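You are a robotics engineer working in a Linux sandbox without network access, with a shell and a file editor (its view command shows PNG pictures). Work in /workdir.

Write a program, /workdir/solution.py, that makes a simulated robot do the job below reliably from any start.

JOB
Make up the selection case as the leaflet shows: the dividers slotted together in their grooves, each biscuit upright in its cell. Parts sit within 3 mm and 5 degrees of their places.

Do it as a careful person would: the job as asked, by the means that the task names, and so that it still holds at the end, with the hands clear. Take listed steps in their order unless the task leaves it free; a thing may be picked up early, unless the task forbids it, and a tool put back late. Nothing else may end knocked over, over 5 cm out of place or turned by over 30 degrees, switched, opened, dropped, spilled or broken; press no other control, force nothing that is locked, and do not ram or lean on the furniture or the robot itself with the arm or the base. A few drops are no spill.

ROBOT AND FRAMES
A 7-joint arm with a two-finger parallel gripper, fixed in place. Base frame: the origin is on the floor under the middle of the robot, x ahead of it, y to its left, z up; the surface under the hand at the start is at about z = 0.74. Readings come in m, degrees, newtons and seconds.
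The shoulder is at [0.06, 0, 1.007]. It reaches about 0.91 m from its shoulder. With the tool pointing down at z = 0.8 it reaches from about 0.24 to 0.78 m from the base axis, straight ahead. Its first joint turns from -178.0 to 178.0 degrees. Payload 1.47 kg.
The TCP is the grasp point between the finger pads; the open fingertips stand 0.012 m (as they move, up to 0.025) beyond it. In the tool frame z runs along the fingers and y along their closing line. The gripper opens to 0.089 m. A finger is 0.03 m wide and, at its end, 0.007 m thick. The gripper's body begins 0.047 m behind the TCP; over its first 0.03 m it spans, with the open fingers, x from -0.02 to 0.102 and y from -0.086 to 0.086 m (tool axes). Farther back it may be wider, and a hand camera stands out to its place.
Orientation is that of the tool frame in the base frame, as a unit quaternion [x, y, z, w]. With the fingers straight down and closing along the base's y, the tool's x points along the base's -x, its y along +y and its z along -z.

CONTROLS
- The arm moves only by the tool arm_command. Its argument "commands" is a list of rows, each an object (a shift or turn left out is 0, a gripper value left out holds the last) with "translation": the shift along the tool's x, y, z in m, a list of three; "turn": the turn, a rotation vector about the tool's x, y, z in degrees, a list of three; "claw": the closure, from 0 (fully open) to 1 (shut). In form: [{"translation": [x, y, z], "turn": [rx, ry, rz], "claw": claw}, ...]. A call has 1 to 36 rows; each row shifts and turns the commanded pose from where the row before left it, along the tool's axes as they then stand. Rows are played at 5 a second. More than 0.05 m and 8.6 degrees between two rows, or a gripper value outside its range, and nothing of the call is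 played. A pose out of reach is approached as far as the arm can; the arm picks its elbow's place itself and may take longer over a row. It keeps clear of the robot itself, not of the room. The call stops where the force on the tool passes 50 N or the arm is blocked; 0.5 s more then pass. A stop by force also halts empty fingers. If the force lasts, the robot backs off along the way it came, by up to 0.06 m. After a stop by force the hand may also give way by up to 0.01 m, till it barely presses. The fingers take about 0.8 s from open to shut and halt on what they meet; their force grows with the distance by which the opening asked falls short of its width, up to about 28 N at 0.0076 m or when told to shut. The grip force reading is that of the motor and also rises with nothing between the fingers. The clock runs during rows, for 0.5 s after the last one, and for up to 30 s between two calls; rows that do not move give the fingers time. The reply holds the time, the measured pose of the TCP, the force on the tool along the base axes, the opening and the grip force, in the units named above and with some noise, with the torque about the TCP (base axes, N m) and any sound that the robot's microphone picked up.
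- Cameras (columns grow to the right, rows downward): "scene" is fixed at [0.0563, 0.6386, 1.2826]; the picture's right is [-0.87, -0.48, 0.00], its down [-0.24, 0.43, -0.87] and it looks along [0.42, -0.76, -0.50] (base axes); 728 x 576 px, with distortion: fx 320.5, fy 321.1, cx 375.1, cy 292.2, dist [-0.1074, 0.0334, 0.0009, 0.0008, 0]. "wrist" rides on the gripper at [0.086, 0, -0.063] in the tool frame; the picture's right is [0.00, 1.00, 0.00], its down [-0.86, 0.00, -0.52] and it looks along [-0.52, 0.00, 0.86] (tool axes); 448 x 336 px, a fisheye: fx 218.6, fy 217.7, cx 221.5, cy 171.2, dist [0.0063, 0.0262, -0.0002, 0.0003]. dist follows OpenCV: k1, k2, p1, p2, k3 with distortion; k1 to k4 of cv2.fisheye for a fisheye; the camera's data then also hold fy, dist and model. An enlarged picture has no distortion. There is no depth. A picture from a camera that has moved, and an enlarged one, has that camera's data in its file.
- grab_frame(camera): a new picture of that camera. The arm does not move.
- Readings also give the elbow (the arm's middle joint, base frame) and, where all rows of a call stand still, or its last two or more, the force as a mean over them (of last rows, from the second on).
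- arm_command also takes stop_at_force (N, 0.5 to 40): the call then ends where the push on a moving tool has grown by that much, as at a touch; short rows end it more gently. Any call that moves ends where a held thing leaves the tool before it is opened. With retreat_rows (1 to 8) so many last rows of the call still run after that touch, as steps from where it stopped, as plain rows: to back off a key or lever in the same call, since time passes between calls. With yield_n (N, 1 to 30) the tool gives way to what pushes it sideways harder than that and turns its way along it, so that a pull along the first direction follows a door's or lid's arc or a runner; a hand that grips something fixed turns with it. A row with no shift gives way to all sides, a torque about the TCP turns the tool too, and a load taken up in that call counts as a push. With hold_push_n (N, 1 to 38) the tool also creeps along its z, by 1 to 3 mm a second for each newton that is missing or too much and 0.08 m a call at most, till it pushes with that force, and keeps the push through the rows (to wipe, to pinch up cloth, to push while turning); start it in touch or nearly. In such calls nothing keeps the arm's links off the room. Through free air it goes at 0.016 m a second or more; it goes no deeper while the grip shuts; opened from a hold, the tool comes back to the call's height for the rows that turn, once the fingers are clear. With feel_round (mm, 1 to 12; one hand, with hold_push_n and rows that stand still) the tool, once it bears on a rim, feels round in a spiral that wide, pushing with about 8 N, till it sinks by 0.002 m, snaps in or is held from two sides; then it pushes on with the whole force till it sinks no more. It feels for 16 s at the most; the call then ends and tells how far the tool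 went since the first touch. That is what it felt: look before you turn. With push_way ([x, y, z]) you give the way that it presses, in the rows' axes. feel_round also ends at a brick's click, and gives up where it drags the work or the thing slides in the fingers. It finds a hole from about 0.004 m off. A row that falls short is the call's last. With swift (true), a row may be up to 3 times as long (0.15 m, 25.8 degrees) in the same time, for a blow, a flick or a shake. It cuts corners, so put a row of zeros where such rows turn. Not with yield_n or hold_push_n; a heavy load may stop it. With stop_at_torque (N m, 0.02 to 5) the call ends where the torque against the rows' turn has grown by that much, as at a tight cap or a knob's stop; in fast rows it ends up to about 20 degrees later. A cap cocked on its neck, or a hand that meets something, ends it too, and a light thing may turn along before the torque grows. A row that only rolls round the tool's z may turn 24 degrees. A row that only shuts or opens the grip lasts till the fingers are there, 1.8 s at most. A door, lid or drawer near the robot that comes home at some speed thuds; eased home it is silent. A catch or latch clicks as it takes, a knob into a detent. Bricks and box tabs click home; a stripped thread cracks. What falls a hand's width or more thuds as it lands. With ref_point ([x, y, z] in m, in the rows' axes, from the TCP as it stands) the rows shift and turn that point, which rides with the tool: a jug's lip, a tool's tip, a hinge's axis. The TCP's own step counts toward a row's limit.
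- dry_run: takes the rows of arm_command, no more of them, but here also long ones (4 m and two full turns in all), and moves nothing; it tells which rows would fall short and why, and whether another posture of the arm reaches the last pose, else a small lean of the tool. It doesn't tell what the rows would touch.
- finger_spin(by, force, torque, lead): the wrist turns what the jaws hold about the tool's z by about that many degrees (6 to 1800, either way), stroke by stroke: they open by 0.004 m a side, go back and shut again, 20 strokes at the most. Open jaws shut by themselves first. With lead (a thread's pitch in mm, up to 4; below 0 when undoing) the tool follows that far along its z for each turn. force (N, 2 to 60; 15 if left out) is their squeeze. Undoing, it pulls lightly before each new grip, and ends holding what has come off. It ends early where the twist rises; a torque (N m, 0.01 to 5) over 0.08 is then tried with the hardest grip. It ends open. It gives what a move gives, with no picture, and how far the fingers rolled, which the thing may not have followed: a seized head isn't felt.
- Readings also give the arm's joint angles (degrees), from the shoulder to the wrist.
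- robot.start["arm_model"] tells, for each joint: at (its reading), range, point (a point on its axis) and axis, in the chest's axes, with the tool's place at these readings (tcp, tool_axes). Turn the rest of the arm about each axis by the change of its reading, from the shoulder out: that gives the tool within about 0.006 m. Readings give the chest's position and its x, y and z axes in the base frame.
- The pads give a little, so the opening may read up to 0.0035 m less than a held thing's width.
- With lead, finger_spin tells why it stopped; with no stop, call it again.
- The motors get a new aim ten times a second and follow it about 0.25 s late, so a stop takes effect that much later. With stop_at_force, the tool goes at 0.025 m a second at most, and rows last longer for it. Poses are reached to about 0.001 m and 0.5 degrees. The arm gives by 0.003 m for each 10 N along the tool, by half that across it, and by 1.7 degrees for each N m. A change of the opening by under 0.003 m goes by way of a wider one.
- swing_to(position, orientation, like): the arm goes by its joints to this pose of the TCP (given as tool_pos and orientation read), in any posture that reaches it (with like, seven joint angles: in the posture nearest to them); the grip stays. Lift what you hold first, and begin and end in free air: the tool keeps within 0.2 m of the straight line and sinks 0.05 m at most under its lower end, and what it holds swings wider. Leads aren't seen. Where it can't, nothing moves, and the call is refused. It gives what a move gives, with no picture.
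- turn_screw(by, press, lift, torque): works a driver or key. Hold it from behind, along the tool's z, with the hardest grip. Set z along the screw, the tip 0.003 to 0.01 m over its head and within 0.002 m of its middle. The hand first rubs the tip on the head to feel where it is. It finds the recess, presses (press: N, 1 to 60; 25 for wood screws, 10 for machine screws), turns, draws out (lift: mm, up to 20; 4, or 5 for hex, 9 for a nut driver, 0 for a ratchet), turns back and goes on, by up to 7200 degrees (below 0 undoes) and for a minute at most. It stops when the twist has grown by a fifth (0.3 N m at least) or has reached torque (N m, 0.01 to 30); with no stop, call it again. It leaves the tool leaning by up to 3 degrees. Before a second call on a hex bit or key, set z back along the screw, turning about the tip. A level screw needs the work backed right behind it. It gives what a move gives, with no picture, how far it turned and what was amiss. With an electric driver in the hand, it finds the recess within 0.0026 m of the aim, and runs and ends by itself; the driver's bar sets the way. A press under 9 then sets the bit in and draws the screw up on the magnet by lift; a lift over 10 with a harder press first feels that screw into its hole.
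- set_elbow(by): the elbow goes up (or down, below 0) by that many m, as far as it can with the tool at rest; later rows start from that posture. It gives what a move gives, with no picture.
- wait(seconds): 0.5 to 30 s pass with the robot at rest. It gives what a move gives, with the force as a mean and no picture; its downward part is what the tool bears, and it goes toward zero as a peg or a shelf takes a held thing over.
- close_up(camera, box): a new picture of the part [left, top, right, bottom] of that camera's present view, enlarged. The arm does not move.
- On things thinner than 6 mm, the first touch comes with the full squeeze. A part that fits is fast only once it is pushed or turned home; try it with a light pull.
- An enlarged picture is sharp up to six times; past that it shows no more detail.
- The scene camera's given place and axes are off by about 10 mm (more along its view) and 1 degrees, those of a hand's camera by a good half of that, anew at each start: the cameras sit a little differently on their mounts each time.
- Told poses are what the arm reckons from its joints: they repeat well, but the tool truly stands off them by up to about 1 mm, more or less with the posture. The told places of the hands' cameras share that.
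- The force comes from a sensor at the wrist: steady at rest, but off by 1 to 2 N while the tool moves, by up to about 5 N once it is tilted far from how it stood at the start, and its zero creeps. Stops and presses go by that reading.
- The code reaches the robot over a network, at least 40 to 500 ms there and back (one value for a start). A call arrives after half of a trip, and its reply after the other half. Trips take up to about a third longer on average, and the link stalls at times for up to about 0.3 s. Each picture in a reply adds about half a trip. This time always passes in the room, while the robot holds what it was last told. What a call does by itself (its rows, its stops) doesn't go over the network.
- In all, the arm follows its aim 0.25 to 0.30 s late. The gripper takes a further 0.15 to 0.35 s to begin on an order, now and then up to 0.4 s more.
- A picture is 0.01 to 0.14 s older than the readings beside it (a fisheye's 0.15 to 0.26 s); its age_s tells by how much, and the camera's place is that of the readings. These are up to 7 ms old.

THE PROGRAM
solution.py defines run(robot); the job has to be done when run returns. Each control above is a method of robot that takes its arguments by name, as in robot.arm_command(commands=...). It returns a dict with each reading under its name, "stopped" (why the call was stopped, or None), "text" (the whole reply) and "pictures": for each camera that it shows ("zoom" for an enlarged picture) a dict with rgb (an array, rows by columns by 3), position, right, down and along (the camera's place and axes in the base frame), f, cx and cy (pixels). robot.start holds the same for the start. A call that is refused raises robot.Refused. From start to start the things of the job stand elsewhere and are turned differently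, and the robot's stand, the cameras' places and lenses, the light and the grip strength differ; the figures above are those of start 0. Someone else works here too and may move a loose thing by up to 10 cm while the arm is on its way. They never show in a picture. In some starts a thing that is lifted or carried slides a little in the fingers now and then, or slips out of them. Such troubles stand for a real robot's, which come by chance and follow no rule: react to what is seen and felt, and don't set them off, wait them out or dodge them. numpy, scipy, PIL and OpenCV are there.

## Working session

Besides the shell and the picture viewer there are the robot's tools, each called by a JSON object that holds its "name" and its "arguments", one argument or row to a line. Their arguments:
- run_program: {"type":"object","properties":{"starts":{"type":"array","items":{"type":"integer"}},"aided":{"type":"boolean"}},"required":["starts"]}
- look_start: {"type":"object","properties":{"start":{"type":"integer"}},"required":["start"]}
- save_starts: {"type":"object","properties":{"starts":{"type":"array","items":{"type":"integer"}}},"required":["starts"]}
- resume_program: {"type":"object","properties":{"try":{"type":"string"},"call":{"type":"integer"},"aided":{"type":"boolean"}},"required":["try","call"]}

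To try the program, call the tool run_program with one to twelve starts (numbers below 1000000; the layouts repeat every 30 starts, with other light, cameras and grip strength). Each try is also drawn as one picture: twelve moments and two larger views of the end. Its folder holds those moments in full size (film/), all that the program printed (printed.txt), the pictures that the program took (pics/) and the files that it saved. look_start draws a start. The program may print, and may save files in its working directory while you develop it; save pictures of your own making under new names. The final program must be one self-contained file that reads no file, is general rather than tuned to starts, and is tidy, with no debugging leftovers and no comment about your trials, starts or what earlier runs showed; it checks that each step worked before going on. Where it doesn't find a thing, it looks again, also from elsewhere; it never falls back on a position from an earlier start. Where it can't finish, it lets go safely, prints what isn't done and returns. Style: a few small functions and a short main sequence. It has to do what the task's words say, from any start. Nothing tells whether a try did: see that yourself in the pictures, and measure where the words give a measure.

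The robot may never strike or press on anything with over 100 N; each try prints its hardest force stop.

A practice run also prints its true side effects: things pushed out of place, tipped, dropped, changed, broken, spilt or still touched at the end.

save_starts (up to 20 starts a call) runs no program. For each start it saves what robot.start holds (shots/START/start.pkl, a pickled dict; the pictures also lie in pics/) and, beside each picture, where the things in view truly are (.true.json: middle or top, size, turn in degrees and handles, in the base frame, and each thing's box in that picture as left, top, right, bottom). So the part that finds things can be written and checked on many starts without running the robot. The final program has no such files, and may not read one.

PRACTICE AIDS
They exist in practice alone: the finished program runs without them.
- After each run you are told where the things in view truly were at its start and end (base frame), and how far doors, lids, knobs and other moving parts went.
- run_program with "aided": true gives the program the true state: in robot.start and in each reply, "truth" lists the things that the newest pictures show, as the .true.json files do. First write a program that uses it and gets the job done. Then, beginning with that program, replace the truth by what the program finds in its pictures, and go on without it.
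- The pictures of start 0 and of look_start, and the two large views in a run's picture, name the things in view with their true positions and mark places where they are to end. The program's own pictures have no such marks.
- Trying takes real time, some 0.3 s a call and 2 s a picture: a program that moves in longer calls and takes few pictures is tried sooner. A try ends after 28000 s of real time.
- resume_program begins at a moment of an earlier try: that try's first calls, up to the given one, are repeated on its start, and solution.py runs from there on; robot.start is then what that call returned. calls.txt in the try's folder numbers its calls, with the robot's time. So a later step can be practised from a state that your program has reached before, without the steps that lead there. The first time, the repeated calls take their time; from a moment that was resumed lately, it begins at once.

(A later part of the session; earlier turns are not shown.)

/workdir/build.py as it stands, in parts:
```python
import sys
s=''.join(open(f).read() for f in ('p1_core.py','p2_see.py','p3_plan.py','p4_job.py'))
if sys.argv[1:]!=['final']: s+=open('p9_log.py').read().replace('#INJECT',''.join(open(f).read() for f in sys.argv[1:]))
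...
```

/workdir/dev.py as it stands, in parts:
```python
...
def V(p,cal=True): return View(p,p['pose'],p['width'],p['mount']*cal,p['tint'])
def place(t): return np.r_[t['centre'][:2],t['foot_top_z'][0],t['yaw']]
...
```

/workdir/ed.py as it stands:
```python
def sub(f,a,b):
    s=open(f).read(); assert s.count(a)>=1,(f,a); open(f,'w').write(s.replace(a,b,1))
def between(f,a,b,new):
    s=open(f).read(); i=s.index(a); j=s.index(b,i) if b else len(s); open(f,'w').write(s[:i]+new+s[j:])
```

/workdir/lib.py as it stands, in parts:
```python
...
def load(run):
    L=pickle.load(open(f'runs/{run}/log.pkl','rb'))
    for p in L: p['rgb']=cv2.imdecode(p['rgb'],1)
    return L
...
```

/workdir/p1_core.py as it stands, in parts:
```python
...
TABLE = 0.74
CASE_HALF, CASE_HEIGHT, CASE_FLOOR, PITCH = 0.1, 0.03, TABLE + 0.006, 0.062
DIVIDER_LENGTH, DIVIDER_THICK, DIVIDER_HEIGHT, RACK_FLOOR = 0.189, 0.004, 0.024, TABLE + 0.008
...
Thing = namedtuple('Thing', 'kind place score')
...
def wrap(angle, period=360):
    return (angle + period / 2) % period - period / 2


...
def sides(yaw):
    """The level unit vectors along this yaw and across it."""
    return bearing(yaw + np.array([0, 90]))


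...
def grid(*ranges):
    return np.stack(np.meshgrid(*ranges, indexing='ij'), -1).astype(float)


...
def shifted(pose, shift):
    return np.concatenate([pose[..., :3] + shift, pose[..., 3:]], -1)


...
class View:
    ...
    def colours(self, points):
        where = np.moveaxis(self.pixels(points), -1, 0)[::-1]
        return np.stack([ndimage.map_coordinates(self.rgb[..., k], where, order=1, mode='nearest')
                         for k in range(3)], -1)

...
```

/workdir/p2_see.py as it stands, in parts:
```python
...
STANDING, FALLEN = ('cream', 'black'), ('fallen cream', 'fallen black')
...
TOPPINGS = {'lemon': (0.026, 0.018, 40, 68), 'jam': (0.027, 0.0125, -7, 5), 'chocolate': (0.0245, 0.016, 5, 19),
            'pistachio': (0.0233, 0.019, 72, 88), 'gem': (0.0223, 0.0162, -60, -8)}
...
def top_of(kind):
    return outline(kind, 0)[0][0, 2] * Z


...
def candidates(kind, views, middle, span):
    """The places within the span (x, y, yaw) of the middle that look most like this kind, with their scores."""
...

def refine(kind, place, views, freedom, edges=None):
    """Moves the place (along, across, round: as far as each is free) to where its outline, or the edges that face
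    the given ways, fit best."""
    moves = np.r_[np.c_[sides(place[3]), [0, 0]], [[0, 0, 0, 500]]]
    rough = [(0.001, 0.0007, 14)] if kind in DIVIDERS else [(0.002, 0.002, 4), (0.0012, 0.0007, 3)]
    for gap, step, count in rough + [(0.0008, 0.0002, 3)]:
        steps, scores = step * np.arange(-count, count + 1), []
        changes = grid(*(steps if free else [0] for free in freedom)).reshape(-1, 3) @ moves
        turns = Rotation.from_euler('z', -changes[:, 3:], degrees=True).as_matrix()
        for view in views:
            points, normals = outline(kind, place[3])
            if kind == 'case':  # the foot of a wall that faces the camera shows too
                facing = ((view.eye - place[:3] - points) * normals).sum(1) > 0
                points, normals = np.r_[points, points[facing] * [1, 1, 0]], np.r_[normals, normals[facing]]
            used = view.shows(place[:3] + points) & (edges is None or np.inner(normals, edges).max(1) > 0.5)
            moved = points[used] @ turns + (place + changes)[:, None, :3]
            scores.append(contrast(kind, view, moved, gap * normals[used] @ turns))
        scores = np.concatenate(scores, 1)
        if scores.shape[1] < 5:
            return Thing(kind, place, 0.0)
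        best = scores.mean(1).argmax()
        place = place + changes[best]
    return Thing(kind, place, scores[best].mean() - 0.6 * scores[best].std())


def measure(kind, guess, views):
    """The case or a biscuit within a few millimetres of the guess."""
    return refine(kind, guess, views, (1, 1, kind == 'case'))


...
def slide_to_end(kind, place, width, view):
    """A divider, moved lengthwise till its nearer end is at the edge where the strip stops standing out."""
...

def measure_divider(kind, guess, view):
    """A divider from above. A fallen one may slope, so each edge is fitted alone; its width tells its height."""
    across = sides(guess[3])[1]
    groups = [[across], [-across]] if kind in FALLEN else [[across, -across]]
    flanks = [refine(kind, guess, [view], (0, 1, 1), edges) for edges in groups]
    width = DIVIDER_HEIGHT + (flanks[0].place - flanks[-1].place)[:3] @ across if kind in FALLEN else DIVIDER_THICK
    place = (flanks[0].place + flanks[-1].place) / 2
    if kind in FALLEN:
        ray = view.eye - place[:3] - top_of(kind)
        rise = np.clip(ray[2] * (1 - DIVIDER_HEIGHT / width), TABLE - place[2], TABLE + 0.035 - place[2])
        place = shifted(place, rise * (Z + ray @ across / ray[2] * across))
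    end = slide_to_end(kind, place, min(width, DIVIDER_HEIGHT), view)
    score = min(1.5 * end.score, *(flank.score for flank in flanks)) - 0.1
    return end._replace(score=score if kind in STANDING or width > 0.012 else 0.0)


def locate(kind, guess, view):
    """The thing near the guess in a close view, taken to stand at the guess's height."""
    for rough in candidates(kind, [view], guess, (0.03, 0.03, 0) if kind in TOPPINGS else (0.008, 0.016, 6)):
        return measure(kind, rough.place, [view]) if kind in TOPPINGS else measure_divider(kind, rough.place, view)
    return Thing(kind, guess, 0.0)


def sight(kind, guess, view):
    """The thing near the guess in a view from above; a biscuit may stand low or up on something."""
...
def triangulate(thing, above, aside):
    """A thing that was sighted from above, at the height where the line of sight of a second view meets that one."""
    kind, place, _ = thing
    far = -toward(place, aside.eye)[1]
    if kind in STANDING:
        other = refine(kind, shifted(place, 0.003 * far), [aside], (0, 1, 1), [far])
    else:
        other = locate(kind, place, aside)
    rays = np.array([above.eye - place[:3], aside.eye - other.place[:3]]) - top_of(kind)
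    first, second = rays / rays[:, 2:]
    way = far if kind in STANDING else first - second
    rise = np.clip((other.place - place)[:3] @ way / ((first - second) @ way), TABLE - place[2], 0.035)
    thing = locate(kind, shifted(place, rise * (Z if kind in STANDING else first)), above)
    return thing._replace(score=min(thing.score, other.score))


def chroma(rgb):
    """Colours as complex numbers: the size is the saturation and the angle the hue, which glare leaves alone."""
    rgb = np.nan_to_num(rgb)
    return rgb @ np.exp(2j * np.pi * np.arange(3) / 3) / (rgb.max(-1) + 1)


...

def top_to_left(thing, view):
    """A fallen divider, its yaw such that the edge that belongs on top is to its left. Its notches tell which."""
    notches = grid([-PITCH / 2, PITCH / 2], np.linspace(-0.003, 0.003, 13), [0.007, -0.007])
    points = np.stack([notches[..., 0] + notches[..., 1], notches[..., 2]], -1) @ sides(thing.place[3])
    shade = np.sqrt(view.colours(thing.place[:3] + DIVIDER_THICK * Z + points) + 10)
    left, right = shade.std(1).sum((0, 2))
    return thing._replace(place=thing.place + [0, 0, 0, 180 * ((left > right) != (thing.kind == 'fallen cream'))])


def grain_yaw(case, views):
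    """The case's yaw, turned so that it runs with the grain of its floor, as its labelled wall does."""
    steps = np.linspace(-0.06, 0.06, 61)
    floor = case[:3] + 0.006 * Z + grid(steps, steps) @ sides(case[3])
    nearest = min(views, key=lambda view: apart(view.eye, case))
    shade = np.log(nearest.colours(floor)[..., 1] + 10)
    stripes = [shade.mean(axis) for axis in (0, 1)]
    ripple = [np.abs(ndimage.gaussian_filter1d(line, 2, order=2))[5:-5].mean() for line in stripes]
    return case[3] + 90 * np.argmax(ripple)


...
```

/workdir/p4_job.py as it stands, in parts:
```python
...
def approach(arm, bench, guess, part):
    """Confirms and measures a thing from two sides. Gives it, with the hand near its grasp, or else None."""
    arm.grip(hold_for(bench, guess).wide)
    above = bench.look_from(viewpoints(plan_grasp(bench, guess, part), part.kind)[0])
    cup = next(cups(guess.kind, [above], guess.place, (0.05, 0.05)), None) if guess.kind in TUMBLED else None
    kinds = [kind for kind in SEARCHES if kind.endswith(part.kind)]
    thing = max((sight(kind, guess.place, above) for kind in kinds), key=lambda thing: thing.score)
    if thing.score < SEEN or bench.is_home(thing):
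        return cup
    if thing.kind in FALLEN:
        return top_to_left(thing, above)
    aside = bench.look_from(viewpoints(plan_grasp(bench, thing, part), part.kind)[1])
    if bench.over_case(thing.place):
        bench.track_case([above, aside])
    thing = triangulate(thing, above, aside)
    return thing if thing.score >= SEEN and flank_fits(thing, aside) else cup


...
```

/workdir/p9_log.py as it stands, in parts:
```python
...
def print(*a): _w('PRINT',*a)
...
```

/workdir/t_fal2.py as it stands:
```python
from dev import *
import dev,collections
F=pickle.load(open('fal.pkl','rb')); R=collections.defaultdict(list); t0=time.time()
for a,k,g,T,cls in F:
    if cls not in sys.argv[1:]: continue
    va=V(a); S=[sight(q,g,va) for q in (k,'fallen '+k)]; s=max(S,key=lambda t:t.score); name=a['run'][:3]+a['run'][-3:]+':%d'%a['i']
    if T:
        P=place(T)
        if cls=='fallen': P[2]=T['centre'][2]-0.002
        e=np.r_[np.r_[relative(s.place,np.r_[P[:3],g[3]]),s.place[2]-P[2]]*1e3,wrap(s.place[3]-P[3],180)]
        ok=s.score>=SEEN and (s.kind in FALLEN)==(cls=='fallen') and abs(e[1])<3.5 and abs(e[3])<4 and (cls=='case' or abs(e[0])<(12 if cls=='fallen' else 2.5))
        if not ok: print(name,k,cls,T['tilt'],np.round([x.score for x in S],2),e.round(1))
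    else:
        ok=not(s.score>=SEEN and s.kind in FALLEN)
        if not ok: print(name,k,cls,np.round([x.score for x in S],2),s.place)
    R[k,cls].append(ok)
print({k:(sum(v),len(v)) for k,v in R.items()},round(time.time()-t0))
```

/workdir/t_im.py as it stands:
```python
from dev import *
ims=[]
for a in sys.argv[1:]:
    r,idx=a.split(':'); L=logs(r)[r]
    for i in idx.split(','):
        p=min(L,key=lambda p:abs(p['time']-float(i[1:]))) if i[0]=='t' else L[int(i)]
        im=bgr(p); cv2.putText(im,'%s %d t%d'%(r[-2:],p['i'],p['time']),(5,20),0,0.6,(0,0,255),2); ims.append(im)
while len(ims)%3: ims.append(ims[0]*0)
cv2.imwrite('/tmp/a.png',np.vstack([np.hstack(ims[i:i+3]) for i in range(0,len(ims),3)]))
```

View /tmp/a.png

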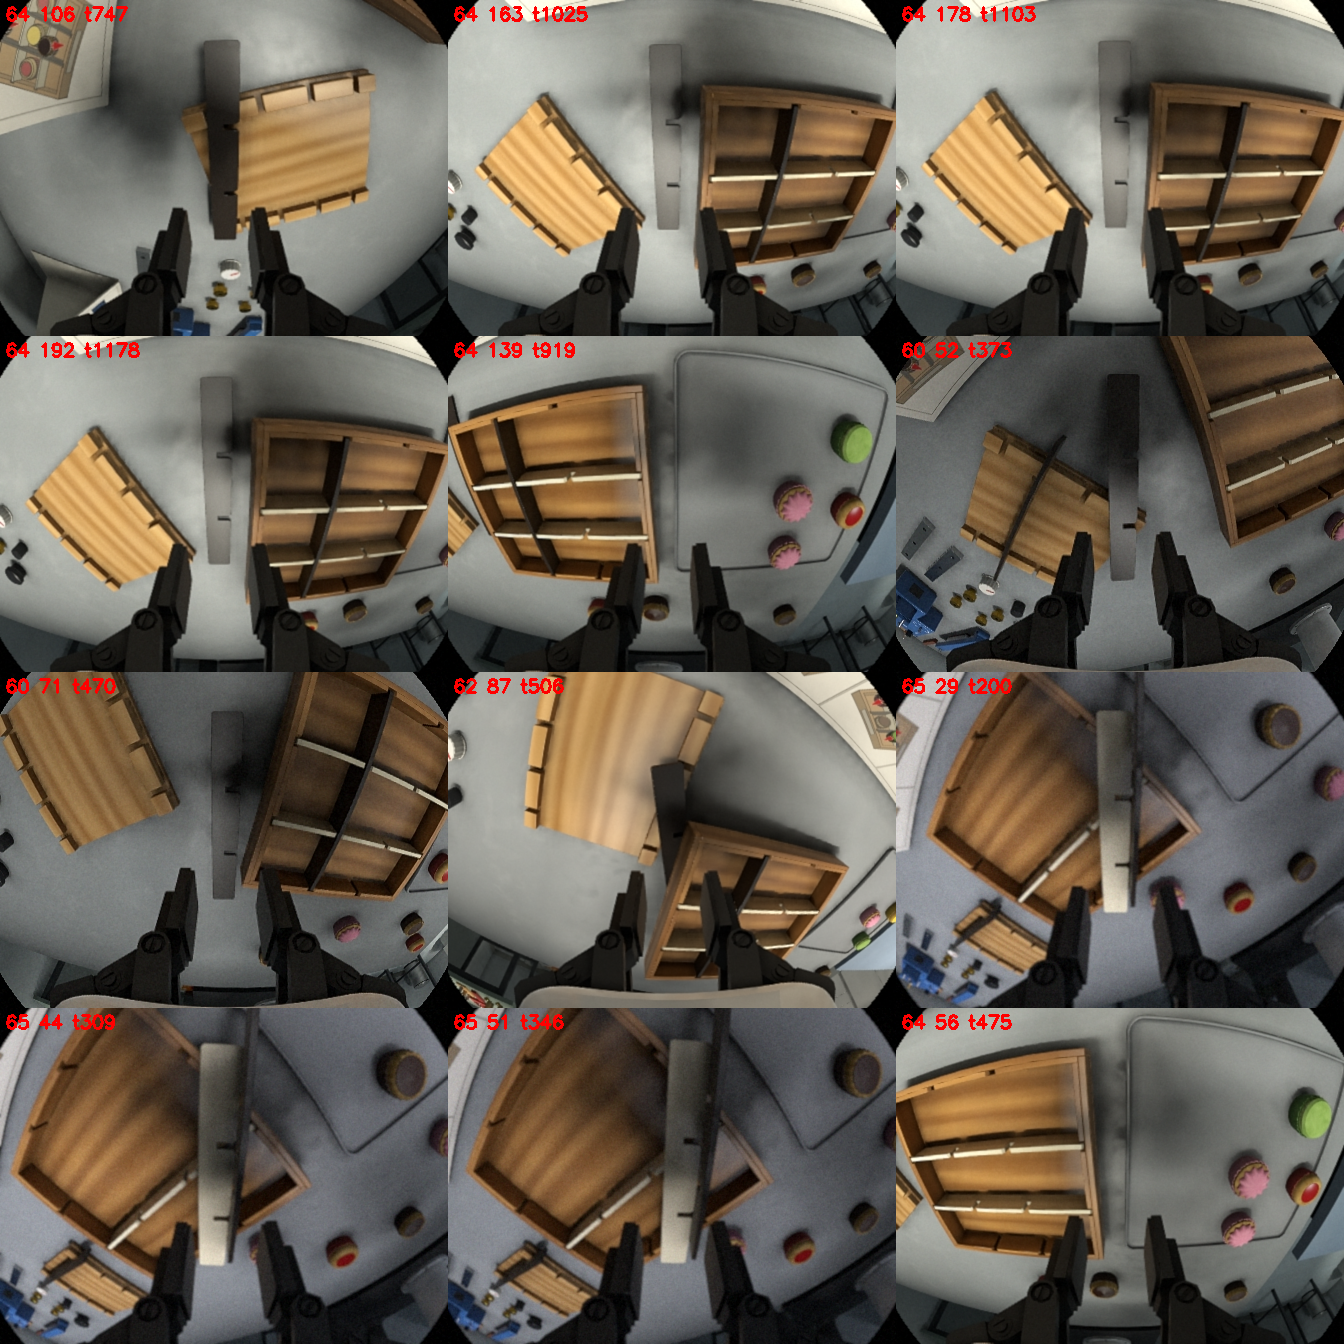

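```bash
cd /workdir && python3 - <<'E'
from ed import *
between('p2_see.py','def locate(','def sight(','''def locate(kind, guess, view):
    """The thing near the guess in a close view, taken to stand at the guess's height."""
    rough = candidates(kind, [view], guess, (0.03, 0.03, 0) if kind in TOPPINGS else (0.008, 0.016, 6))
    starts = [thing.place for thing in itertools.islice(rough, 1)] + [guess] * (kind in FALLEN)
    found = [measure(kind, start, [view]) if kind in TOPPINGS else measure_divider(kind, start, view) for start in starts]
    return max(found, key=lambda thing: thing.score, default=Thing(kind, guess, 0.0))


''')
E
sed -i "s/if cls not in sys.argv\[1:\]: continue/if cls not in sys.argv[1:] or T and T['centre'][2]>0.8: continue/" t_fal2.py; python3 t_fal2.py fallen none
```

```text
018t64:139 black none [0.19 0.2 ] [ 0.6  -0.03  0.76  0.51]
018t64:163 black fallen 90 [0.   0.04] [ 1.4  0.4  5.2 -0.3]
018t64:164 black none [0.19 0.2 ] [ 0.59 -0.03  0.76  0.57]
018t64:173 black none [-0.1   0.27] [ 0.73 -0.34  0.78 -0.35]
018t64:178 black fallen 90 [0.   0.23] [-0.  -5.7 35.   0.4]
018t64:192 black fallen 90 [0.   0.05] [ 0.7  0.  11.3 -0.7]
018t64:206 black fallen 90 [0.   0.08] [ 0.9  0.2  8.  -0.5]
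018t64:217 black none [0.19 0.2 ] [ 0.6  -0.03  0.76  0.46]
018t65:53 cream fallen 90 [0.02 0.38] [0.4 4.  5.  0.7]
018t67:52 black none [0.13 0.18] [ 0.67 -0.18  0.78  1.53]
022t60:52 black fallen 84 [-0.02  0.13] [-2.   0.9  8.5  0.7]
022t60:71 black fallen 90 [0.   0.11] [ 14.5 -19.7   0.   -5. ]
022t60:80 black fallen 90 [0.   0.09] [-1.6 -5.2 35.  -2. ]
022t60:92 black fallen 90 [0.   0.02] [-0.6 -4.2 35.  -1.2]
022t62:64 black fallen 98 [0.07 0.14] [-1.1  1.8  0.5 -0.1]
022t62:87 black fallen 77 [-0.06  0.1 ] [ -5.3   2.9 -12.   -1.8]
022t64:37 black none [0.19 0.21] [ 0.6  -0.03  0.78  0.82]
022t64:51 black none [0.21 0.23] [ 0.6  -0.03  0.78  0.71]
022t64:56 black none [0.21 0.24] [ 0.6  -0.03  0.78  0.88]
022t64:72 black none [0.21 0.21] [ 0.6  -0.03  0.78  0.81]
022t65:29 cream fallen 90 [0.04 0.16] [ 0.6 -0.9  4.4 -0. ]
022t65:43 cream fallen 90 [-0.01  0.14] [ 1.  -0.   1.2  0.6]
022t65:44 cream fallen 90 [0.01 0.09] [ 0.1 -0.6  4.   2. ]
022t65:51 cream fallen 90 [ 0.03 -0.1 ] [  1.3   9.8 -22.    0. ]
022t65:52 cream fallen 90 [ 0.02 -0.09] [  0.9  10.  -22.    0.1]
022t65:60 cream fallen 90 [0.02 0.16] [ 1.2 -0.3  1.   0.6]
022t65:61 cream fallen 90 [ 0.09 -0.1 ] [  1.4  10.1 -22.    0.1]
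{('cream', 'fallen'): (np.int64(98), 106), ('black', 'fallen'): (np.int64(33), 43), ('black', 'none'): (171, 180), ('cream', 'none'): (18, 18)} 30
```

```bash
cd /workdir && cat > t_prof.py <<'E'
from dev import *
F=pickle.load(open('fal.pkl','rb')); ims=[]
for a,k,g,T,cls in F:
    name=a['run'][:3]+a['run'][-3:]+':%d'%a['i']
    if name not in sys.argv[1:]: continue
    P=place(T) if T else g.copy(); P[2]=T['centre'][2]+0.002 if T else 0.75; P[3]=g[3]+wrap(P[3]-g[3],180)
    pts=P[:3]+grid(np.arange(0.12,-0.12,-0.0004),np.arange(0.025,-0.025,-0.0004))@sides(P[3])
    c=V(a).colours(pts); m=np.median(c[:,40:85]); im=np.clip(c/m*128*1.0,0,255); im=np.clip((im-128)*2+128,0,255)
    ims.append(np.pad(im[...,::-1],((0,0),(0,4),(0,0))))
cv2.imwrite('/tmp/a.png',np.hstack(ims))
E
python3 t_prof.py 018t64:163 018t64:178 018t64:192 018t64:206 022t60:52 022t60:71 022t60:80 022t62:64 018t64:139 018t64:173
```

```text
[ WARN:0@0.438] global loadsave.cpp:1063 imwrite_ Unsupported depth image for selected encoder is fallbacked to CV_8U.
```

View /tmp/a.png

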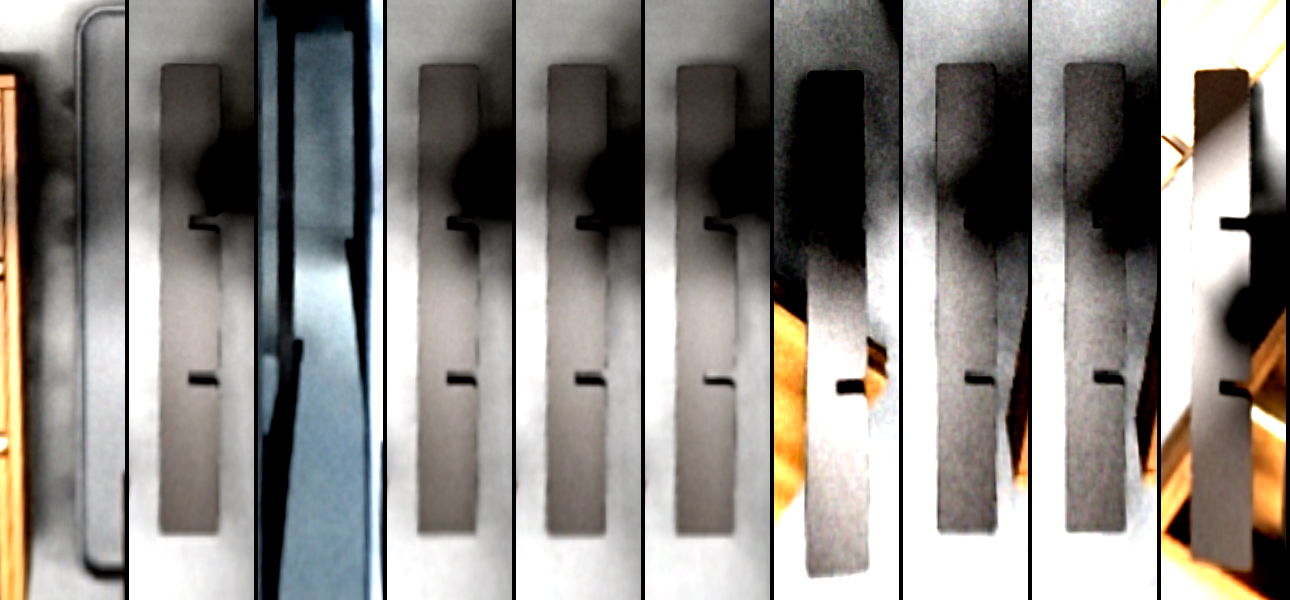

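```bash
cd /workdir && python3 - <<'E'
from ed import *
sub('p2_see.py','def refine(kind, place, views, freedom, edges=None):','def refine(kind, place, views, freedom, edges=None, reach=14):')
sub('p2_see.py','rough = [(0.001, 0.0007, 14)]','rough = [(0.001, 0.0007, reach)]')
sub('p2_see.py','''    groups = [[across], [-across]] if kind in FALLEN else [[across, -across]]
    flanks = [refine(kind, guess, [view], (0, 1, 1), edges) for edges in groups]
''','''    flanks = [refine(kind, guess, [view], (0, 1, 1), [across, -across])]
    if kind in FALLEN:
        flanks = [refine(kind, flanks[0].place, [view], (0, 1, 1), [edge], reach=6) for edge in (across, -across)]
''')
sub('p2_see.py','''    score = min(1.5 * end.score,''','''    _DBG[kind, round(end.place[0],6)] = end.score, *(flank.score for flank in flanks), width
    score = min(1.5 * end.score,''')
sub('p2_see.py','def measure_divider','_DBG={}\ndef measure_divider')
E
python3 t_fal2.py fallen none
cat > t_fal3.py <<'E'
from dev import *
import dev
F=pickle.load(open('fal.pkl','rb')); out=[]
def notch(th,view):
    g=grid([-PITCH/2,PITCH/2],np.linspace(-0.009,0.009,37),[1,-1],[0.003,0.005,0.007,0.009])
    pts=np.stack([g[...,0]+g[...,1],g[...,2]*g[...,3]],-1)@sides(th.place[3])
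    sh=np.sqrt(view.colours(th.place[:3]+DIVIDER_THICK*Z+pts)+10).mean(3)
    a,b=sh[:,8:-8]-sh[:,:-16],sh[:,8:-8]-sh[:,16:]
    d=np.sqrt(np.maximum((a*b).sum(-1),0)).max(1)
    return d.T.ravel()
for a,k,g,T,cls in F:
    if cls not in('fallen','none') or T and T['centre'][2]>0.8: continue
    va=V(a); s=sight('fallen '+k,g,va); name=a['run'][:3]+a['run'][-3:]+':%d'%a['i']
    out.append((name,k,cls,s.score,dev._DBG.get((s.kind,round(s.place[0],6))),notch(s,va)))
pickle.dump(out,open('/tmp/o.pkl','wb'))
for name,k,cls,sc,d,n in out:
    if (cls=='none' and sc>0.05) or (cls=='fallen' and (sc<0.2 or k=='black')): print(name,k,cls,'%.2f'%sc,np.array(d)*[1,1,1,1000],n.round(1))
E
python3 t_fal3.py
```

```text
018t64:139 black none [0.19 0.2 ] [ 0.6  -0.03  0.76  0.49]
018t64:163 black fallen 90 [0.   0.04] [ 1.4  0.3  6.6 -0.3]
018t64:164 black none [0.19 0.19] [ 0.59 -0.03  0.76  0.57]
018t64:178 black fallen 90 [0.   0.05] [ 0.9  0.3  6.6 -0.3]
018t64:192 black fallen 90 [0.   0.06] [ 0.7  0.  11.3 -0.8]
018t64:206 black fallen 90 [0.   0.08] [ 0.9  0.2  8.  -0.5]
018t64:217 black none [0.19 0.2 ] [ 0.6  -0.03  0.76  0.49]
018t65:28 cream fallen 90 [-0.02  0.14] [ 1.  -1.3 -5.2 -0.4]
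018t65:39 cream fallen 90 [-0.01  0.14] [ 0.7  0.1 -0.4  0. ]
022t60:52 black fallen 84 [-0.02  0.14] [-2.1  1.2 11.3  1. ]
022t60:71 black fallen 90 [0.   0.01] [1.5 0.1 3.  0.3]
022t60:80 black fallen 90 [0.   0.02] [ 1.2 -0.3  8.7 -0.3]
022t60:92 black fallen 90 [0.   0.03] [ 1.6 -0.4  5.2 -0. ]
022t62:64 black fallen 98 [0.07 0.14] [-1.2  1.8  1.  -0. ]
022t62:87 black fallen 77 [-0.06  0.09] [-3.9  5.4 -4.  -4.1]
022t64:56 black none [0.21 0.23] [ 0.6  -0.03  0.78  0.8 ]
022t65:29 cream fallen 90 [0.04 0.16] [ 0.7 -0.9  4.4 -0.1]
022t65:43 cream fallen 90 [-0.01  0.14] [ 1.  -0.4  1.2  0.5]
022t65:44 cream fallen 90 [0.01 0.07] [ 1.4  0.  -6.   1. ]
022t65:51 cream fallen 90 [0.03 0.13] [ 0.3 -0.5  2.   0.5]
022t65:52 cream fallen 90 [ 0.02 -0.1 ] [  0.9  10.  -22.    0.1]
022t65:61 cream fallen 90 [ 0.09 -0.1 ] [  1.4  10.1 -22.    0.1]
{('cream', 'fallen'): (np.int64(98), 106), ('black', 'fallen'): (np.int64(33), 43), ('black', 'none'): (176, 180), ('cream', 'none'): (18, 18)} 35
015t34:44 black fallen 0.37 [ 0.6   0.55  0.47 24.9 ] [1.6 2.  0.1 0.1]
015t34:49 black none 0.11 [ 0.14  0.66  0.38 27.1 ] [0.3 0.1 0.2 0.4]
015t34:55 black fallen 0.42 [ 0.63  0.56  0.52 24.7 ] [2.6 2.7 0.1 0. ]
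015t34:65 black fallen 0.40 [ 0.64  0.54  0.5  24.8 ] [3.2 3.3 0.1 0. ]
015t34:69 black none 0.09 [ 0.13  0.64  0.32 27.  ] [0.2 0.2 0.2 0.5]
015t34:76 black fallen 0.43 [ 0.61  0.55  0.53 24.4 ] [1.3 2.2 0.1 0. ]
015t34:80 black none 0.15 [ 0.17  0.66  0.34 27.1 ] [0.2 0.2 0.2 0.3]
015t34:88 black fallen 0.43 [ 0.62  0.58  0.53 24.7 ] [2.3 3.  0.1 0. ]
015t34:91 black none 0.14 [ 0.16  0.66  0.35 27.1 ] [0.2 0.1 0.3 0.3]
015t34:97 black fallen 0.37 [ 0.63  0.52  0.47 24.8 ] [2.8 3.2 0.1 0.1]
015t34:101 black none 0.10 [ 0.14  0.62  0.36 27.  ] [0.2 0.  0.4 0.4]
015t34:108 black fallen 0.44 [ 0.61  0.55  0.54 24.6 ] [1.6 2.1 0.  0.1]
015t34:116 black fallen 0.45 [ 0.65  0.55  0.55 24.7 ] [2.8 2.6 0.1 0. ]
015t34:119 black none 0.13 [ 0.15  0.64  0.36 26.8 ] [0.3 0.4 0.5 0.4]
015t34:125 black fallen 0.46 [ 0.65  0.56  0.57 24.7 ] [2.6 2.4 0.1 0.1]
015t34:133 black fallen 0.47 [ 0.67  0.57  0.59 24.7 ] [3.4 2.6 0.1 0. ]
015t34:136 black none 0.09 [ 0.13  0.65  0.34 26.7 ] [0.2 0.2 0.5 0.6]
015t34:142 black fallen 0.46 [ 0.7   0.56  0.56 24.8 ] [3.3 1.9 0.  0. ]
015t34:150 black fallen 0.43 [ 0.66  0.53  0.57 24.5 ] [2.8 1.8 0.1 0. ]
015t34:153 black none 0.14 [ 0.16  0.64  0.26 27.1 ] [0.1 0.2 0.3 0.3]
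015t34:160 black fallen 0.46 [ 0.62  0.56  0.59 24.5 ] [1.4 2.1 0.1 0. ]
015t34:163 black none 0.08 [ 0.12  0.65  0.28 27.1 ] [0.2 0.3 0.2 0.6]
015t34:169 black fallen 0.44 [ 0.62  0.54  0.57 24.7 ] [2.3 2.5 0.  0. ]
015t34:172 black none 0.12 [ 0.14  0.66  0.3  26.8 ] [0.1 0.2 0.2 0.3]
015t34:180 black fallen 0.43 [ 0.6   0.54  0.52 24.5 ] [1.4 1.9 0.1 0.1]
015t34:188 black fallen 0.44 [ 0.66  0.55  0.54 24.7 ] [2.8 2.8 0.  0.1]
015t34:191 black none 0.09 [ 0.13  0.65  0.29 27.  ] [0.1 0.2 0.4 0.5]
015t34:198 black fallen 0.44 [ 0.62  0.56  0.54 24.6 ] [3.1 2.5 0.1 0. ]
018t61:28 cream fallen 0.20 [ 0.46  0.3   0.57 25.9 ] [10.1 11.2  0.   0. ]
018t61:43 black fallen 0.25 [ 0.59  0.58  0.35 25.8 ] [4.3 1.  0.  0. ]
018t61:46 black fallen 0.55 [ 0.66  0.65  0.66 28.9 ] [4.1 3.5 0.1 0.2]
018t61:58 black fallen 0.19 [ 0.8   0.47  0.29 26.3 ] [3.9 6.7 0.  0. ]
018t61:63 black fallen 0.23 [ 0.78  0.48  0.33 26.59] [3.4 8.1 0.  0. ]
018t61:66 black fallen 0.52 [ 0.7   0.64  0.62 29.2 ] [3.2 3.4 0.  0.1]
018t64:74 black none 0.19 [ 0.2   0.71  0.44 26.9 ] [0.3 0.3 0.3 0.8]
018t64:80 black none 0.17 [ 0.18  0.71  0.44 27.3 ] [0.1 0.5 0.3 0.6]
018t64:93 black fallen 0.25 [ 0.54  0.35  0.55 26.9 ] [0.2 0.2 5.7 1.9]
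018t64:106 black fallen 0.20 [ 0.58  0.3   0.68 27.1 ] [0.  0.3 1.3 1.7]
018t64:112 black fallen 0.31 [ 0.38  0.41  0.46 26.3 ] [0.  0.  0.  2.5]
018t64:120 black none 0.17 [ 0.18  0.73  0.47 26.4 ] [0.2 0.3 0.3 0.6]
018t64:130 black none 0.14 [ 0.16  0.72  0.43 26.2 ] [0.2 0.2 0.3 0.5]
018t64:139 black none 0.20 [ 0.2   0.72  0.45 26.3 ] [0.1 0.2 0.1 0.7]
018t64:148 black none 0.18 [ 0.19  0.72  0.43 26.1 ] [0.1 0.1 0.4 0.7]
018t64:163 black fallen 0.04 [ 0.46  0.49  0.14 23.8 ] [0.  0.  9.3 4. ]
018t64:164 black none 0.19 [ 0.2   0.71  0.42 26.7 ] [0.4 0.2 0.2 0.5]
018t64:173 black none 0.08 [ 0.44  0.18  0.69 28.8 ] [0.  0.2 0.  0.2]
018t64:178 black fallen 0.05 [ 0.49  0.45  0.15 23.8 ] [0.  0.  8.5 3.7]
018t64:192 black fallen 0.06 [ 0.45  0.46  0.16 24.5 ] [0.  0.  4.6 3. ]
018t64:206 black fallen 0.08 [ 0.38  0.48  0.18 24.  ] [0.  0.  7.3 3.8]
018t64:207 black none 0.13 [ 0.16  0.7   0.45 26.2 ] [0.3 0.1 0.3 0.5]
018t64:217 black none 0.20 [ 0.2   0.72  0.4  26.3 ] [0.1 0.2 0.2 0.6]
018t64:226 black none 0.14 [ 0.16  0.73  0.47 25.9 ] [0.2 0.1 0.4 0.8]
018t65:28 cream fallen 0.14 [ 0.6   0.24  0.52 24.6 ] [ 9.2 10.7  0.   0. ]
018t65:39 cream fallen 0.14 [ 0.58  0.24  0.53 25.4 ] [10.6 10.   0.   0. ]
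018t65:53 cream fallen 0.17 [ 0.67  0.27  0.64 25.6 ] [ 1.9 12.6  0.3  0.1]
018t67:57 black fallen 0.19 [ 0.49  0.29  0.45 23.6 ] [9.6 6.  0.  0.3]
018t67:63 black fallen 0.23 [ 0.47  0.33  0.35 23.8 ] [7.  3.1 0.  0. ]
018t67:66 black fallen 0.47 [ 0.69  0.74  0.57 29.2 ] [5.9 4.3 0.1 0.2]
022t60:52 black fallen 0.14 [ 0.51  0.24  0.33 26.8 ] [0.2 0.  6.5 0.6]
022t60:65 black fallen 0.18 [ 0.61  0.28  0.31 25.4 ] [ 0.3  0.  10.9  1.2]
022t60:71 black fallen 0.01 [ 0.45  0.43  0.11 23.3 ] [0.1 0.  6.5 2.7]
022t60:80 black fallen 0.02 [ 0.42  0.45  0.12 24.1 ] [0.  0.  6.4 3.5]
022t60:86 black none 0.07 [ 0.67  0.63  0.17 27.6 ] [0.3 2.4 0.2 0.6]
022t60:92 black fallen 0.03 [ 0.48  0.41  0.13 23.6 ] [0.2 0.  7.7 2.3]
022t60:99 black none 0.10 [ 0.52  0.22  0.2  20.1 ] [0.4 0.7 0.9 1. ]
022t62:13 cream fallen 0.18 [ 0.52  0.58  0.28 25.6 ] [ 0.   0.1 11.7  9.1]
022t62:64 black fallen 0.14 [ 0.78  0.24  0.34 26.99] [ 0.   0.   5.9 11.4]
022t62:65 black none 0.06 [ 0.62  0.33  0.16 19.2 ] [0.5 0.2 1.1 0.1]
022t62:87 black fallen 0.09 [ 0.5   0.19  0.19 24.  ] [0.1 0.  0.  2.7]
022t64:37 black none 0.11 [ 0.25  0.71  0.21 29.  ] [0.4 0.  0.2 0.7]
022t64:42 black none 0.06 [ 0.23  0.71  0.16 31.4 ] [0.2 0.2 0.3 1. ]
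022t64:51 black none 0.08 [ 0.24  0.7   0.18 29.99] [0.2 0.  0.  0.7]
022t64:56 black none 0.23 [ 0.22  0.7   0.42 31.59] [0.1 0.2 0.3 0.9]
022t64:66 black fallen 0.28 [ 0.48  0.38  0.57 25.6 ] [0.1 0.1 4.6 2.7]
022t64:74 black fallen 0.28 [ 0.67  0.47  0.38 25.4 ] [ 0.   0.3 10.2  1. ]
022t64:77 black fallen 0.27 [ 0.25  0.46  0.43 27.5 ] [0.  0.  4.1 3. ]
022t65:29 cream fallen 0.16 [ 0.19  0.5   0.26 28.2 ] [ 0.1  0.3 10.   4.2]
022t65:43 cream fallen 0.14 [ 0.54  0.24  0.49 27.9 ] [5.8 9.  0.  0.1]
022t65:44 cream fallen 0.07 [ 0.47  0.51  0.17 26.79] [0.  0.2 1.8 5.1]
022t65:51 cream fallen 0.13 [ 0.16  0.5   0.23 28.39] [0.1 0.2 9.2 5.2]
022t65:52 cream fallen -0.10 [ 0.    0.48  0.18 27.7 ] [0.  0.3 0.  0.3]
022t65:60 cream fallen 0.18 [ 0.55  0.28  0.53 27.5 ] [ 5.2 10.   0.   0. ]
022t65:61 cream fallen -0.10 [ 0.    0.52  0.23 28.39] [0.  0.2 0.  0.3]
022t68:98 black fallen 0.17 [ 0.48  0.43  0.27 28.  ] [0.1 0.1 5.7 5. ]
```

```bash
cd /workdir && python3 - <<'E'
from ed import *
between('p2_see.py','_DBG={}','def locate(','''def measure_standing(kind, guess, view):
    """A divider on its edge, from above."""
    across = sides(guess[3])[1]
    flanks = refine(kind, guess, [view], (0, 1, 1), [across, -across])
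    end = slide_to_end(kind, flanks.place, DIVIDER_THICK, view)
    return end._replace(score=min(1.5 * end.score, flanks.score) - 0.1)


def notching(place, view):
    """How much more the left edge of a fallen divider looks notched than its right edge."""
    cuts = grid([1, -1], [-PITCH / 2, PITCH / 2], np.linspace(-0.009, 0.009, 37), np.linspace(0.003, 0.009, 4))
    points = np.stack([cuts[..., 1] + cuts[..., 2], cuts[..., 0] * cuts[..., 3]], -1) @ sides(place[3])
    shade = np.sqrt(view.colours(place[:3] + DIVIDER_THICK * Z + points) + 10).mean(3)
    before, within, after = shade[:, :, :-16], shade[:, :, 8:-8], shade[:, :, 16:]
    left, right = np.sqrt(((within - before) * (within - after)).sum(-1).max(-1, initial=0)).sum(1)
    return left - right


def measure_fallen(kind, guess, view):
    """A divider on its face, with the edge that belongs on top to the left of its yaw. Its width tells its height."""
    across = sides(guess[3])[1]
    guess = refine(kind, guess, [view], (0, 1, 1), [across, -across]).place
    left, right = (refine(kind, guess, [view], (0, 1, 1), [edge], reach=6) for edge in (across, -across))
    place, width = (left.place + right.place) / 2, DIVIDER_HEIGHT + (left.place - right.place)[:3] @ across
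    ray = view.eye - place[:3] - top_of(kind)
    rise = np.clip(ray[2] * (1 - DIVIDER_HEIGHT / width), TABLE - place[2], TABLE + 0.035 - place[2])
    end = slide_to_end(kind, shifted(place, rise * (Z + ray @ across / ray[2] * across)), DIVIDER_HEIGHT, view)
    notched = notching(end.place, view)
    turn = 180 * ((notched > 0) != (kind == 'fallen cream'))
    score = min(1.5 * end.score, 0.7 * (left.score + right.score), 0.13 * abs(notched)) - 0.1
    return Thing(kind, end.place + [0, 0, 0, turn], score)


''')
between('p2_see.py','def locate(','def sight(','''def locate(kind, guess, view):
    """The thing near the guess in a close view, taken to stand at the guess's height."""
    rough = candidates(kind, [view], guess, (0.03, 0.03, 0) if kind in TOPPINGS else (0.008, 0.016, 6))
    starts = [thing.place for thing in itertools.islice(rough, 1)]
    if kind in FALLEN:
        found = [measure_fallen(kind, start, view) for start in [guess, *starts]]
    elif kind in STANDING:
        found = [measure_standing(kind, start, view) for start in starts]
    else:
        found = [measure(kind, start, [view]) for start in starts]
    return max(found, key=lambda thing: thing.score, default=Thing(kind, guess, 0.0))


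''')
between('p2_see.py','def top_to_left(','def grain_yaw','')
sub('p4_job.py','''        return top_to_left(thing, above)''','''        return thing''')
E
python3 t_fal2.py fallen none rack case
```

```text
015t31:20 cream case 0 [-0.09 -0.18] [-8.5 27.2  2.  -0.2]
015t60:34 black case 0 [0.33 0.35] [-0.9 10.  10.3  1.6]
018t63:67 black none [0.33 0.35] [  0.5    0.14   0.75 191.5 ]
018t64:27 cream case 12 [-0.1  -0.08] [-14.7   9.1  29.   -1.2]
018t65:58 cream fallen 61 [-0.04 -0.09] [  1.2   9.3 -16.    0.4]
018t67:13 cream rack 0 [0. 0.] [-24.5  25.6  27.   -0.9]
022t60:13 cream case 12 [-0.1 -0.1] [ 3.9 -0.1  2.  -0.4]
022t62:41 black rack 1 [ 0.28 -0.06] [  2.9   1.4 -21.   -0.8]
022t62:68 black none [0.18 0.25] [ 0.62 -0.03  0.76 11.33]
022t62:102 black none [0.12 0.23] [ 0.54  0.01  0.77 11.06]
022t65:51 cream fallen 90 [0.03 0.14] [ 0.3 -0.5  2.   0.5]
022t65:52 cream fallen 90 [ 0.02 -0.1 ] [  0.9  10.  -22.    0.1]
022t65:61 cream fallen 90 [ 0.09 -0.1 ] [  1.4  10.1 -22.    0.1]
022t66:60 black rack 0 [0.32 0.02] [ -8.  -19.7   0.   -9.6]
022t66:64 black rack 0 [0.35 0.01] [  3.3  -0.8 -22.    0.4]
022t66:88 black rack 0 [-0.1 -0.1] [22.1 -1.4 -9.   0.5]
022t66:100 black rack 0 [ 0.33 -0.05] [  2.6  -1.3 -22.    0.2]
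{('cream', 'rack'): (np.int64(62), 63), ('cream', 'case'): (np.int64(67), 70), ('cream', 'fallen'): (np.int64(102), 106), ('black', 'rack'): (np.int64(47), 52), ('black', 'case'): (26, 27), ('black', 'fallen'): (np.int64(43), 43), ('black', 'none'): (177, 180), ('cream', 'none'): (18, 18)} 61
```

```bash
cd /workdir && grep -n "def measure_\|def notching\|_DBG\|top_to_left" p?_*.py | cut -c1-120; python3 t_im.py 015_start60:34 018_start63:67 022_start62:68,102 018_start64:27 022_start60:13
```

```text
p2_see.py:159:def measure_standing(kind, guess, view):
p2_see.py:167:def notching(place, view):
p2_see.py:177:def measure_fallen(kind, guess, view):
p9_log.py:58:_hook(_g,'top_to_left',after=lambda r,*a:_w('  top_to_left',r.place,{k:v for k,v in (_true(r.kind,r.place) 
```

View /tmp/a.png

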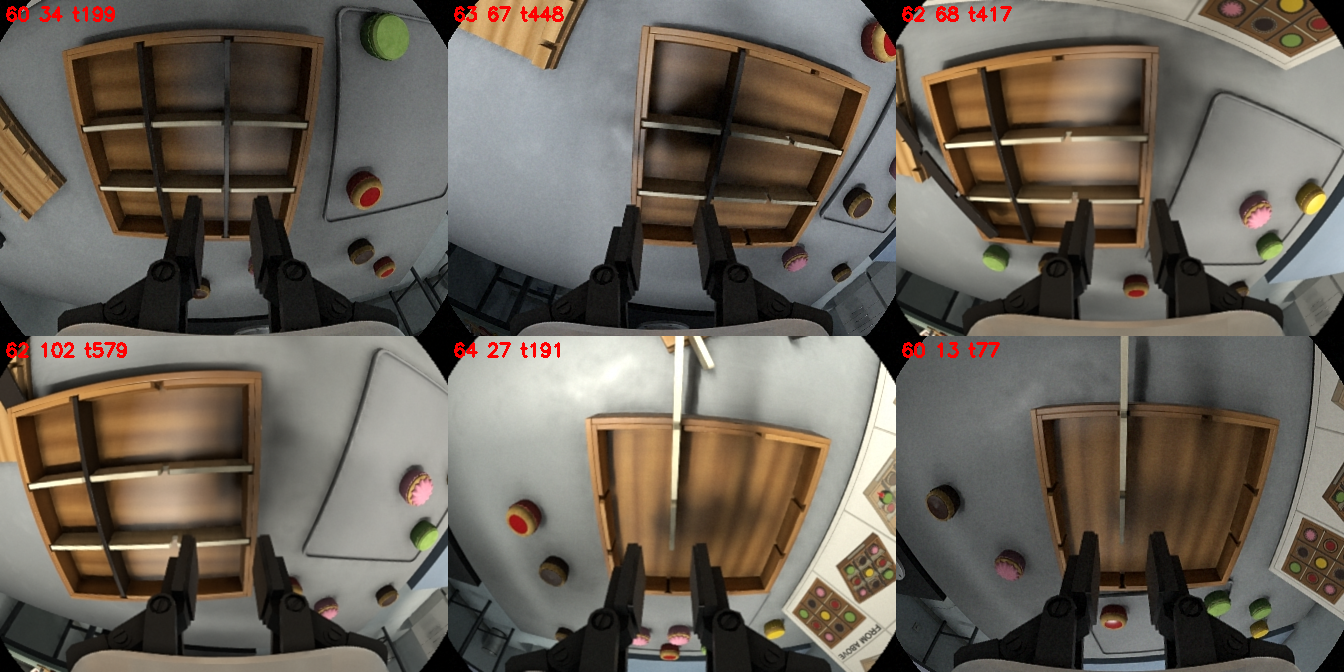

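```bash
cd /workdir && cat > t_fal3.py <<'E'
from dev import *
F=pickle.load(open('fal.pkl','rb')); out=[]
def feats(th,view):
    g=grid(np.linspace(-0.085,0.085,69),np.linspace(-0.009,0.009,13))
    c=view.colours(th.place[:3]+DIVIDER_THICK*Z+g@sides(th.place[3])); sh=np.sqrt(c+10)
    rough=np.median(np.abs(np.diff(sh[:,::2,1],2,axis=1)).max(1))
    return np.median(np.abs(chroma(c))),np.median(sh[...,1].std(1)),np.median(sh[...,0].std(1)),rough,np.median(sh[...,0]-sh[...,2])
for a,k,g,T,cls in F:
    if T and T['centre'][2]>0.8: continue
    va=V(a); s=sight('fallen '+k,g,va); name=a['run'][:3]+a['run'][-3:]+':%d'%a['i']
    if s.score>0.1: out.append((name,k,cls,s.score,np.array(feats(s,va))))
for k in STANDING:
    o=np.array([x[4] for x in out if x[1]==k and x[2]=='fallen']); print(k,np.percentile(o,[50,90,100],axis=0).round(2).tolist())
for x in out:
    if x[2]!='fallen': print(*x[:3],'%.2f'%x[3],x[4])
E
python3 t_fal3.py
```

```text
cream [[0.17, 0.21, 0.21, 0.26, 1.25], [0.18, 0.45, 0.46, 0.36, 1.35], [0.18, 0.59, 0.62, 0.48, 1.4]]
black [[0.14, 0.17, 0.17, 0.23, 0.37], [0.18, 0.45, 0.45, 0.44, 0.59], [0.29, 0.6, 0.79, 1.31, 0.79]]
015t31:18 cream case 0.30 [0.41 0.94 0.82 2.4  2.87]
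015t34:10 cream case 0.14 [0.51 1.27 1.3  5.89 2.2 ]
015t34:18 cream case 0.14 [0.39 0.68 0.65 1.65 2.  ]
015t34:26 black rack 0.24 [0.42 1.31 1.41 2.61 2.06]
015t34:36 black case 0.29 [0.15 0.63 0.75 2.04 0.76]
015t34:38 black rack 0.22 [0.41 1.45 1.65 1.62 2.21]
015t43:10 cream case 0.11 [0.4  0.66 0.74 1.39 2.4 ]
015t43:22 black case 0.32 [0.2  0.5  0.67 1.18 1.27]
015t43:24 black rack 0.26 [0.4  1.17 1.51 2.66 2.63]
015t43:28 black case 0.33 [0.18 0.56 0.69 1.42 1.16]
015t45:10 cream case 0.26 [0.41 0.98 0.89 3.04 3.02]
015t45:18 cream case 0.18 [0.42 0.85 0.8  2.34 2.79]
015t45:26 cream case 0.25 [0.44 1.82 1.88 5.62 2.29]
015t45:34 cream case 0.13 [0.42 0.97 0.84 2.79 3.01]
015t45:76 cream case 0.12 [0.41 1.08 0.5  2.93 3.53]
015t45:92 cream case 0.17 [0.43 1.23 0.91 4.38 3.68]
015t45:108 cream case 0.13 [0.45 2.31 2.1  7.6  2.77]
015t47:10 cream case 0.17 [0.23 0.68 0.65 2.69 1.54]
015t47:18 black rack 0.16 [0.42 1.59 1.79 2.63 2.62]
015t47:22 black case 0.24 [0.52 1.08 1.27 2.91 1.87]
015t48:10 cream case 0.26 [0.24 0.8  0.76 2.96 1.56]
015t48:16 cream case 0.25 [0.25 0.66 0.69 2.54 1.7 ]
015t48:22 black case 0.40 [0.38 0.6  0.81 1.29 1.96]
015t48:24 black rack 0.23 [0.41 0.75 0.91 0.83 1.82]
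015t49:18 black rack 0.14 [0.44 1.34 1.55 2.45 2.57]
015t49:22 black case 0.16 [0.18 0.33 0.47 0.97 1.07]
015t49:24 black rack 0.25 [0.43 1.49 1.78 1.88 2.73]
015t49:28 black case 0.13 [0.16 0.44 0.62 1.24 0.87]
015t60:28 black case 0.37 [0.19 0.42 0.49 1.35 0.94]
015t60:34 black case 0.35 [0.18 0.32 0.44 0.93 0.94]
018t60:43 cream case 0.12 [0.18 1.19 1.13 4.1  1.23]
018t61:19 cream case 0.27 [0.41 0.86 0.78 1.83 3.03]
018t61:49 black case 0.20 [0.15 0.69 0.82 1.18 1.01]
018t61:69 black case 0.19 [0.2  0.45 0.58 1.03 1.4 ]
018t62:29 cream case 0.30 [0.4  1.03 0.9  3.33 2.54]
018t62:67 black case 0.33 [0.2  0.81 0.83 1.59 1.28]
018t62:77 black none 0.11 [0.02 0.5  0.38 0.63 0.09]
018t62:141 black none 0.11 [0.02 0.7  0.7  1.5  0.09]
018t63:17 cream case 0.19 [0.41 0.93 0.81 3.1  2.2 ]
018t63:67 black none 0.35 [0.3  0.68 0.76 0.74 1.63]
018t63:76 black rack 0.17 [0.42 1.3  1.66 3.66 2.99]
018t64:57 cream case 0.25 [0.37 0.91 0.85 2.64 2.54]
018t64:98 black case 0.37 [0.19 0.47 0.65 0.87 1.35]
018t67:33 cream case 0.32 [ 0.5   2.32  2.29 10.52  2.91]
018t67:39 black rack 0.32 [0.41 1.49 1.87 2.58 2.87]
018t67:50 black case 0.28 [0.27 0.73 0.71 1.65 1.56]
018t67:69 black case 0.35 [0.17 0.64 0.82 1.21 1.13]
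022t60:14 cream rack 0.10 [0.41 0.97 0.73 2.33 2.36]
022t60:28 cream case 0.14 [0.37 0.92 0.83 3.26 2.19]
022t60:45 black rack 0.20 [0.37 1.49 1.48 2.63 1.43]
022t60:86 black none 0.28 [0.38 0.56 0.66 0.88 1.7 ]
022t62:19 cream case 0.16 [0.49 0.83 0.74 1.8  3.31]
022t62:68 black none 0.25 [0.3  0.42 0.51 0.28 1.72]
022t62:102 black none 0.23 [0.32 0.72 0.67 0.8  1.66]
022t64:19 cream case 0.31 [0.39 0.99 0.92 2.21 2.58]
022t64:64 black case 0.36 [0.18 0.39 0.58 0.89 1.22]
022t64:80 black case 0.23 [0.25 0.82 0.82 2.56 1.23]
022t65:17 cream case 0.31 [0.4  1.09 0.91 3.14 2.63]
022t66:15 cream rack 0.23 [0.41 0.72 0.5  1.58 2.4 ]
022t66:19 cream case 0.26 [0.34 0.8  0.64 2.22 1.59]
022t68:36 black none 0.16 [0.45 0.76 0.82 0.58 1.55]
022t68:42 black none 0.24 [0.43 0.66 0.74 0.57 1.7 ]
022t68:53 black rack 0.15 [0.45 0.98 0.82 1.45 1.1 ]
022t68:61 black case 0.17 [0.4  0.86 1.01 3.16 1.35]
```

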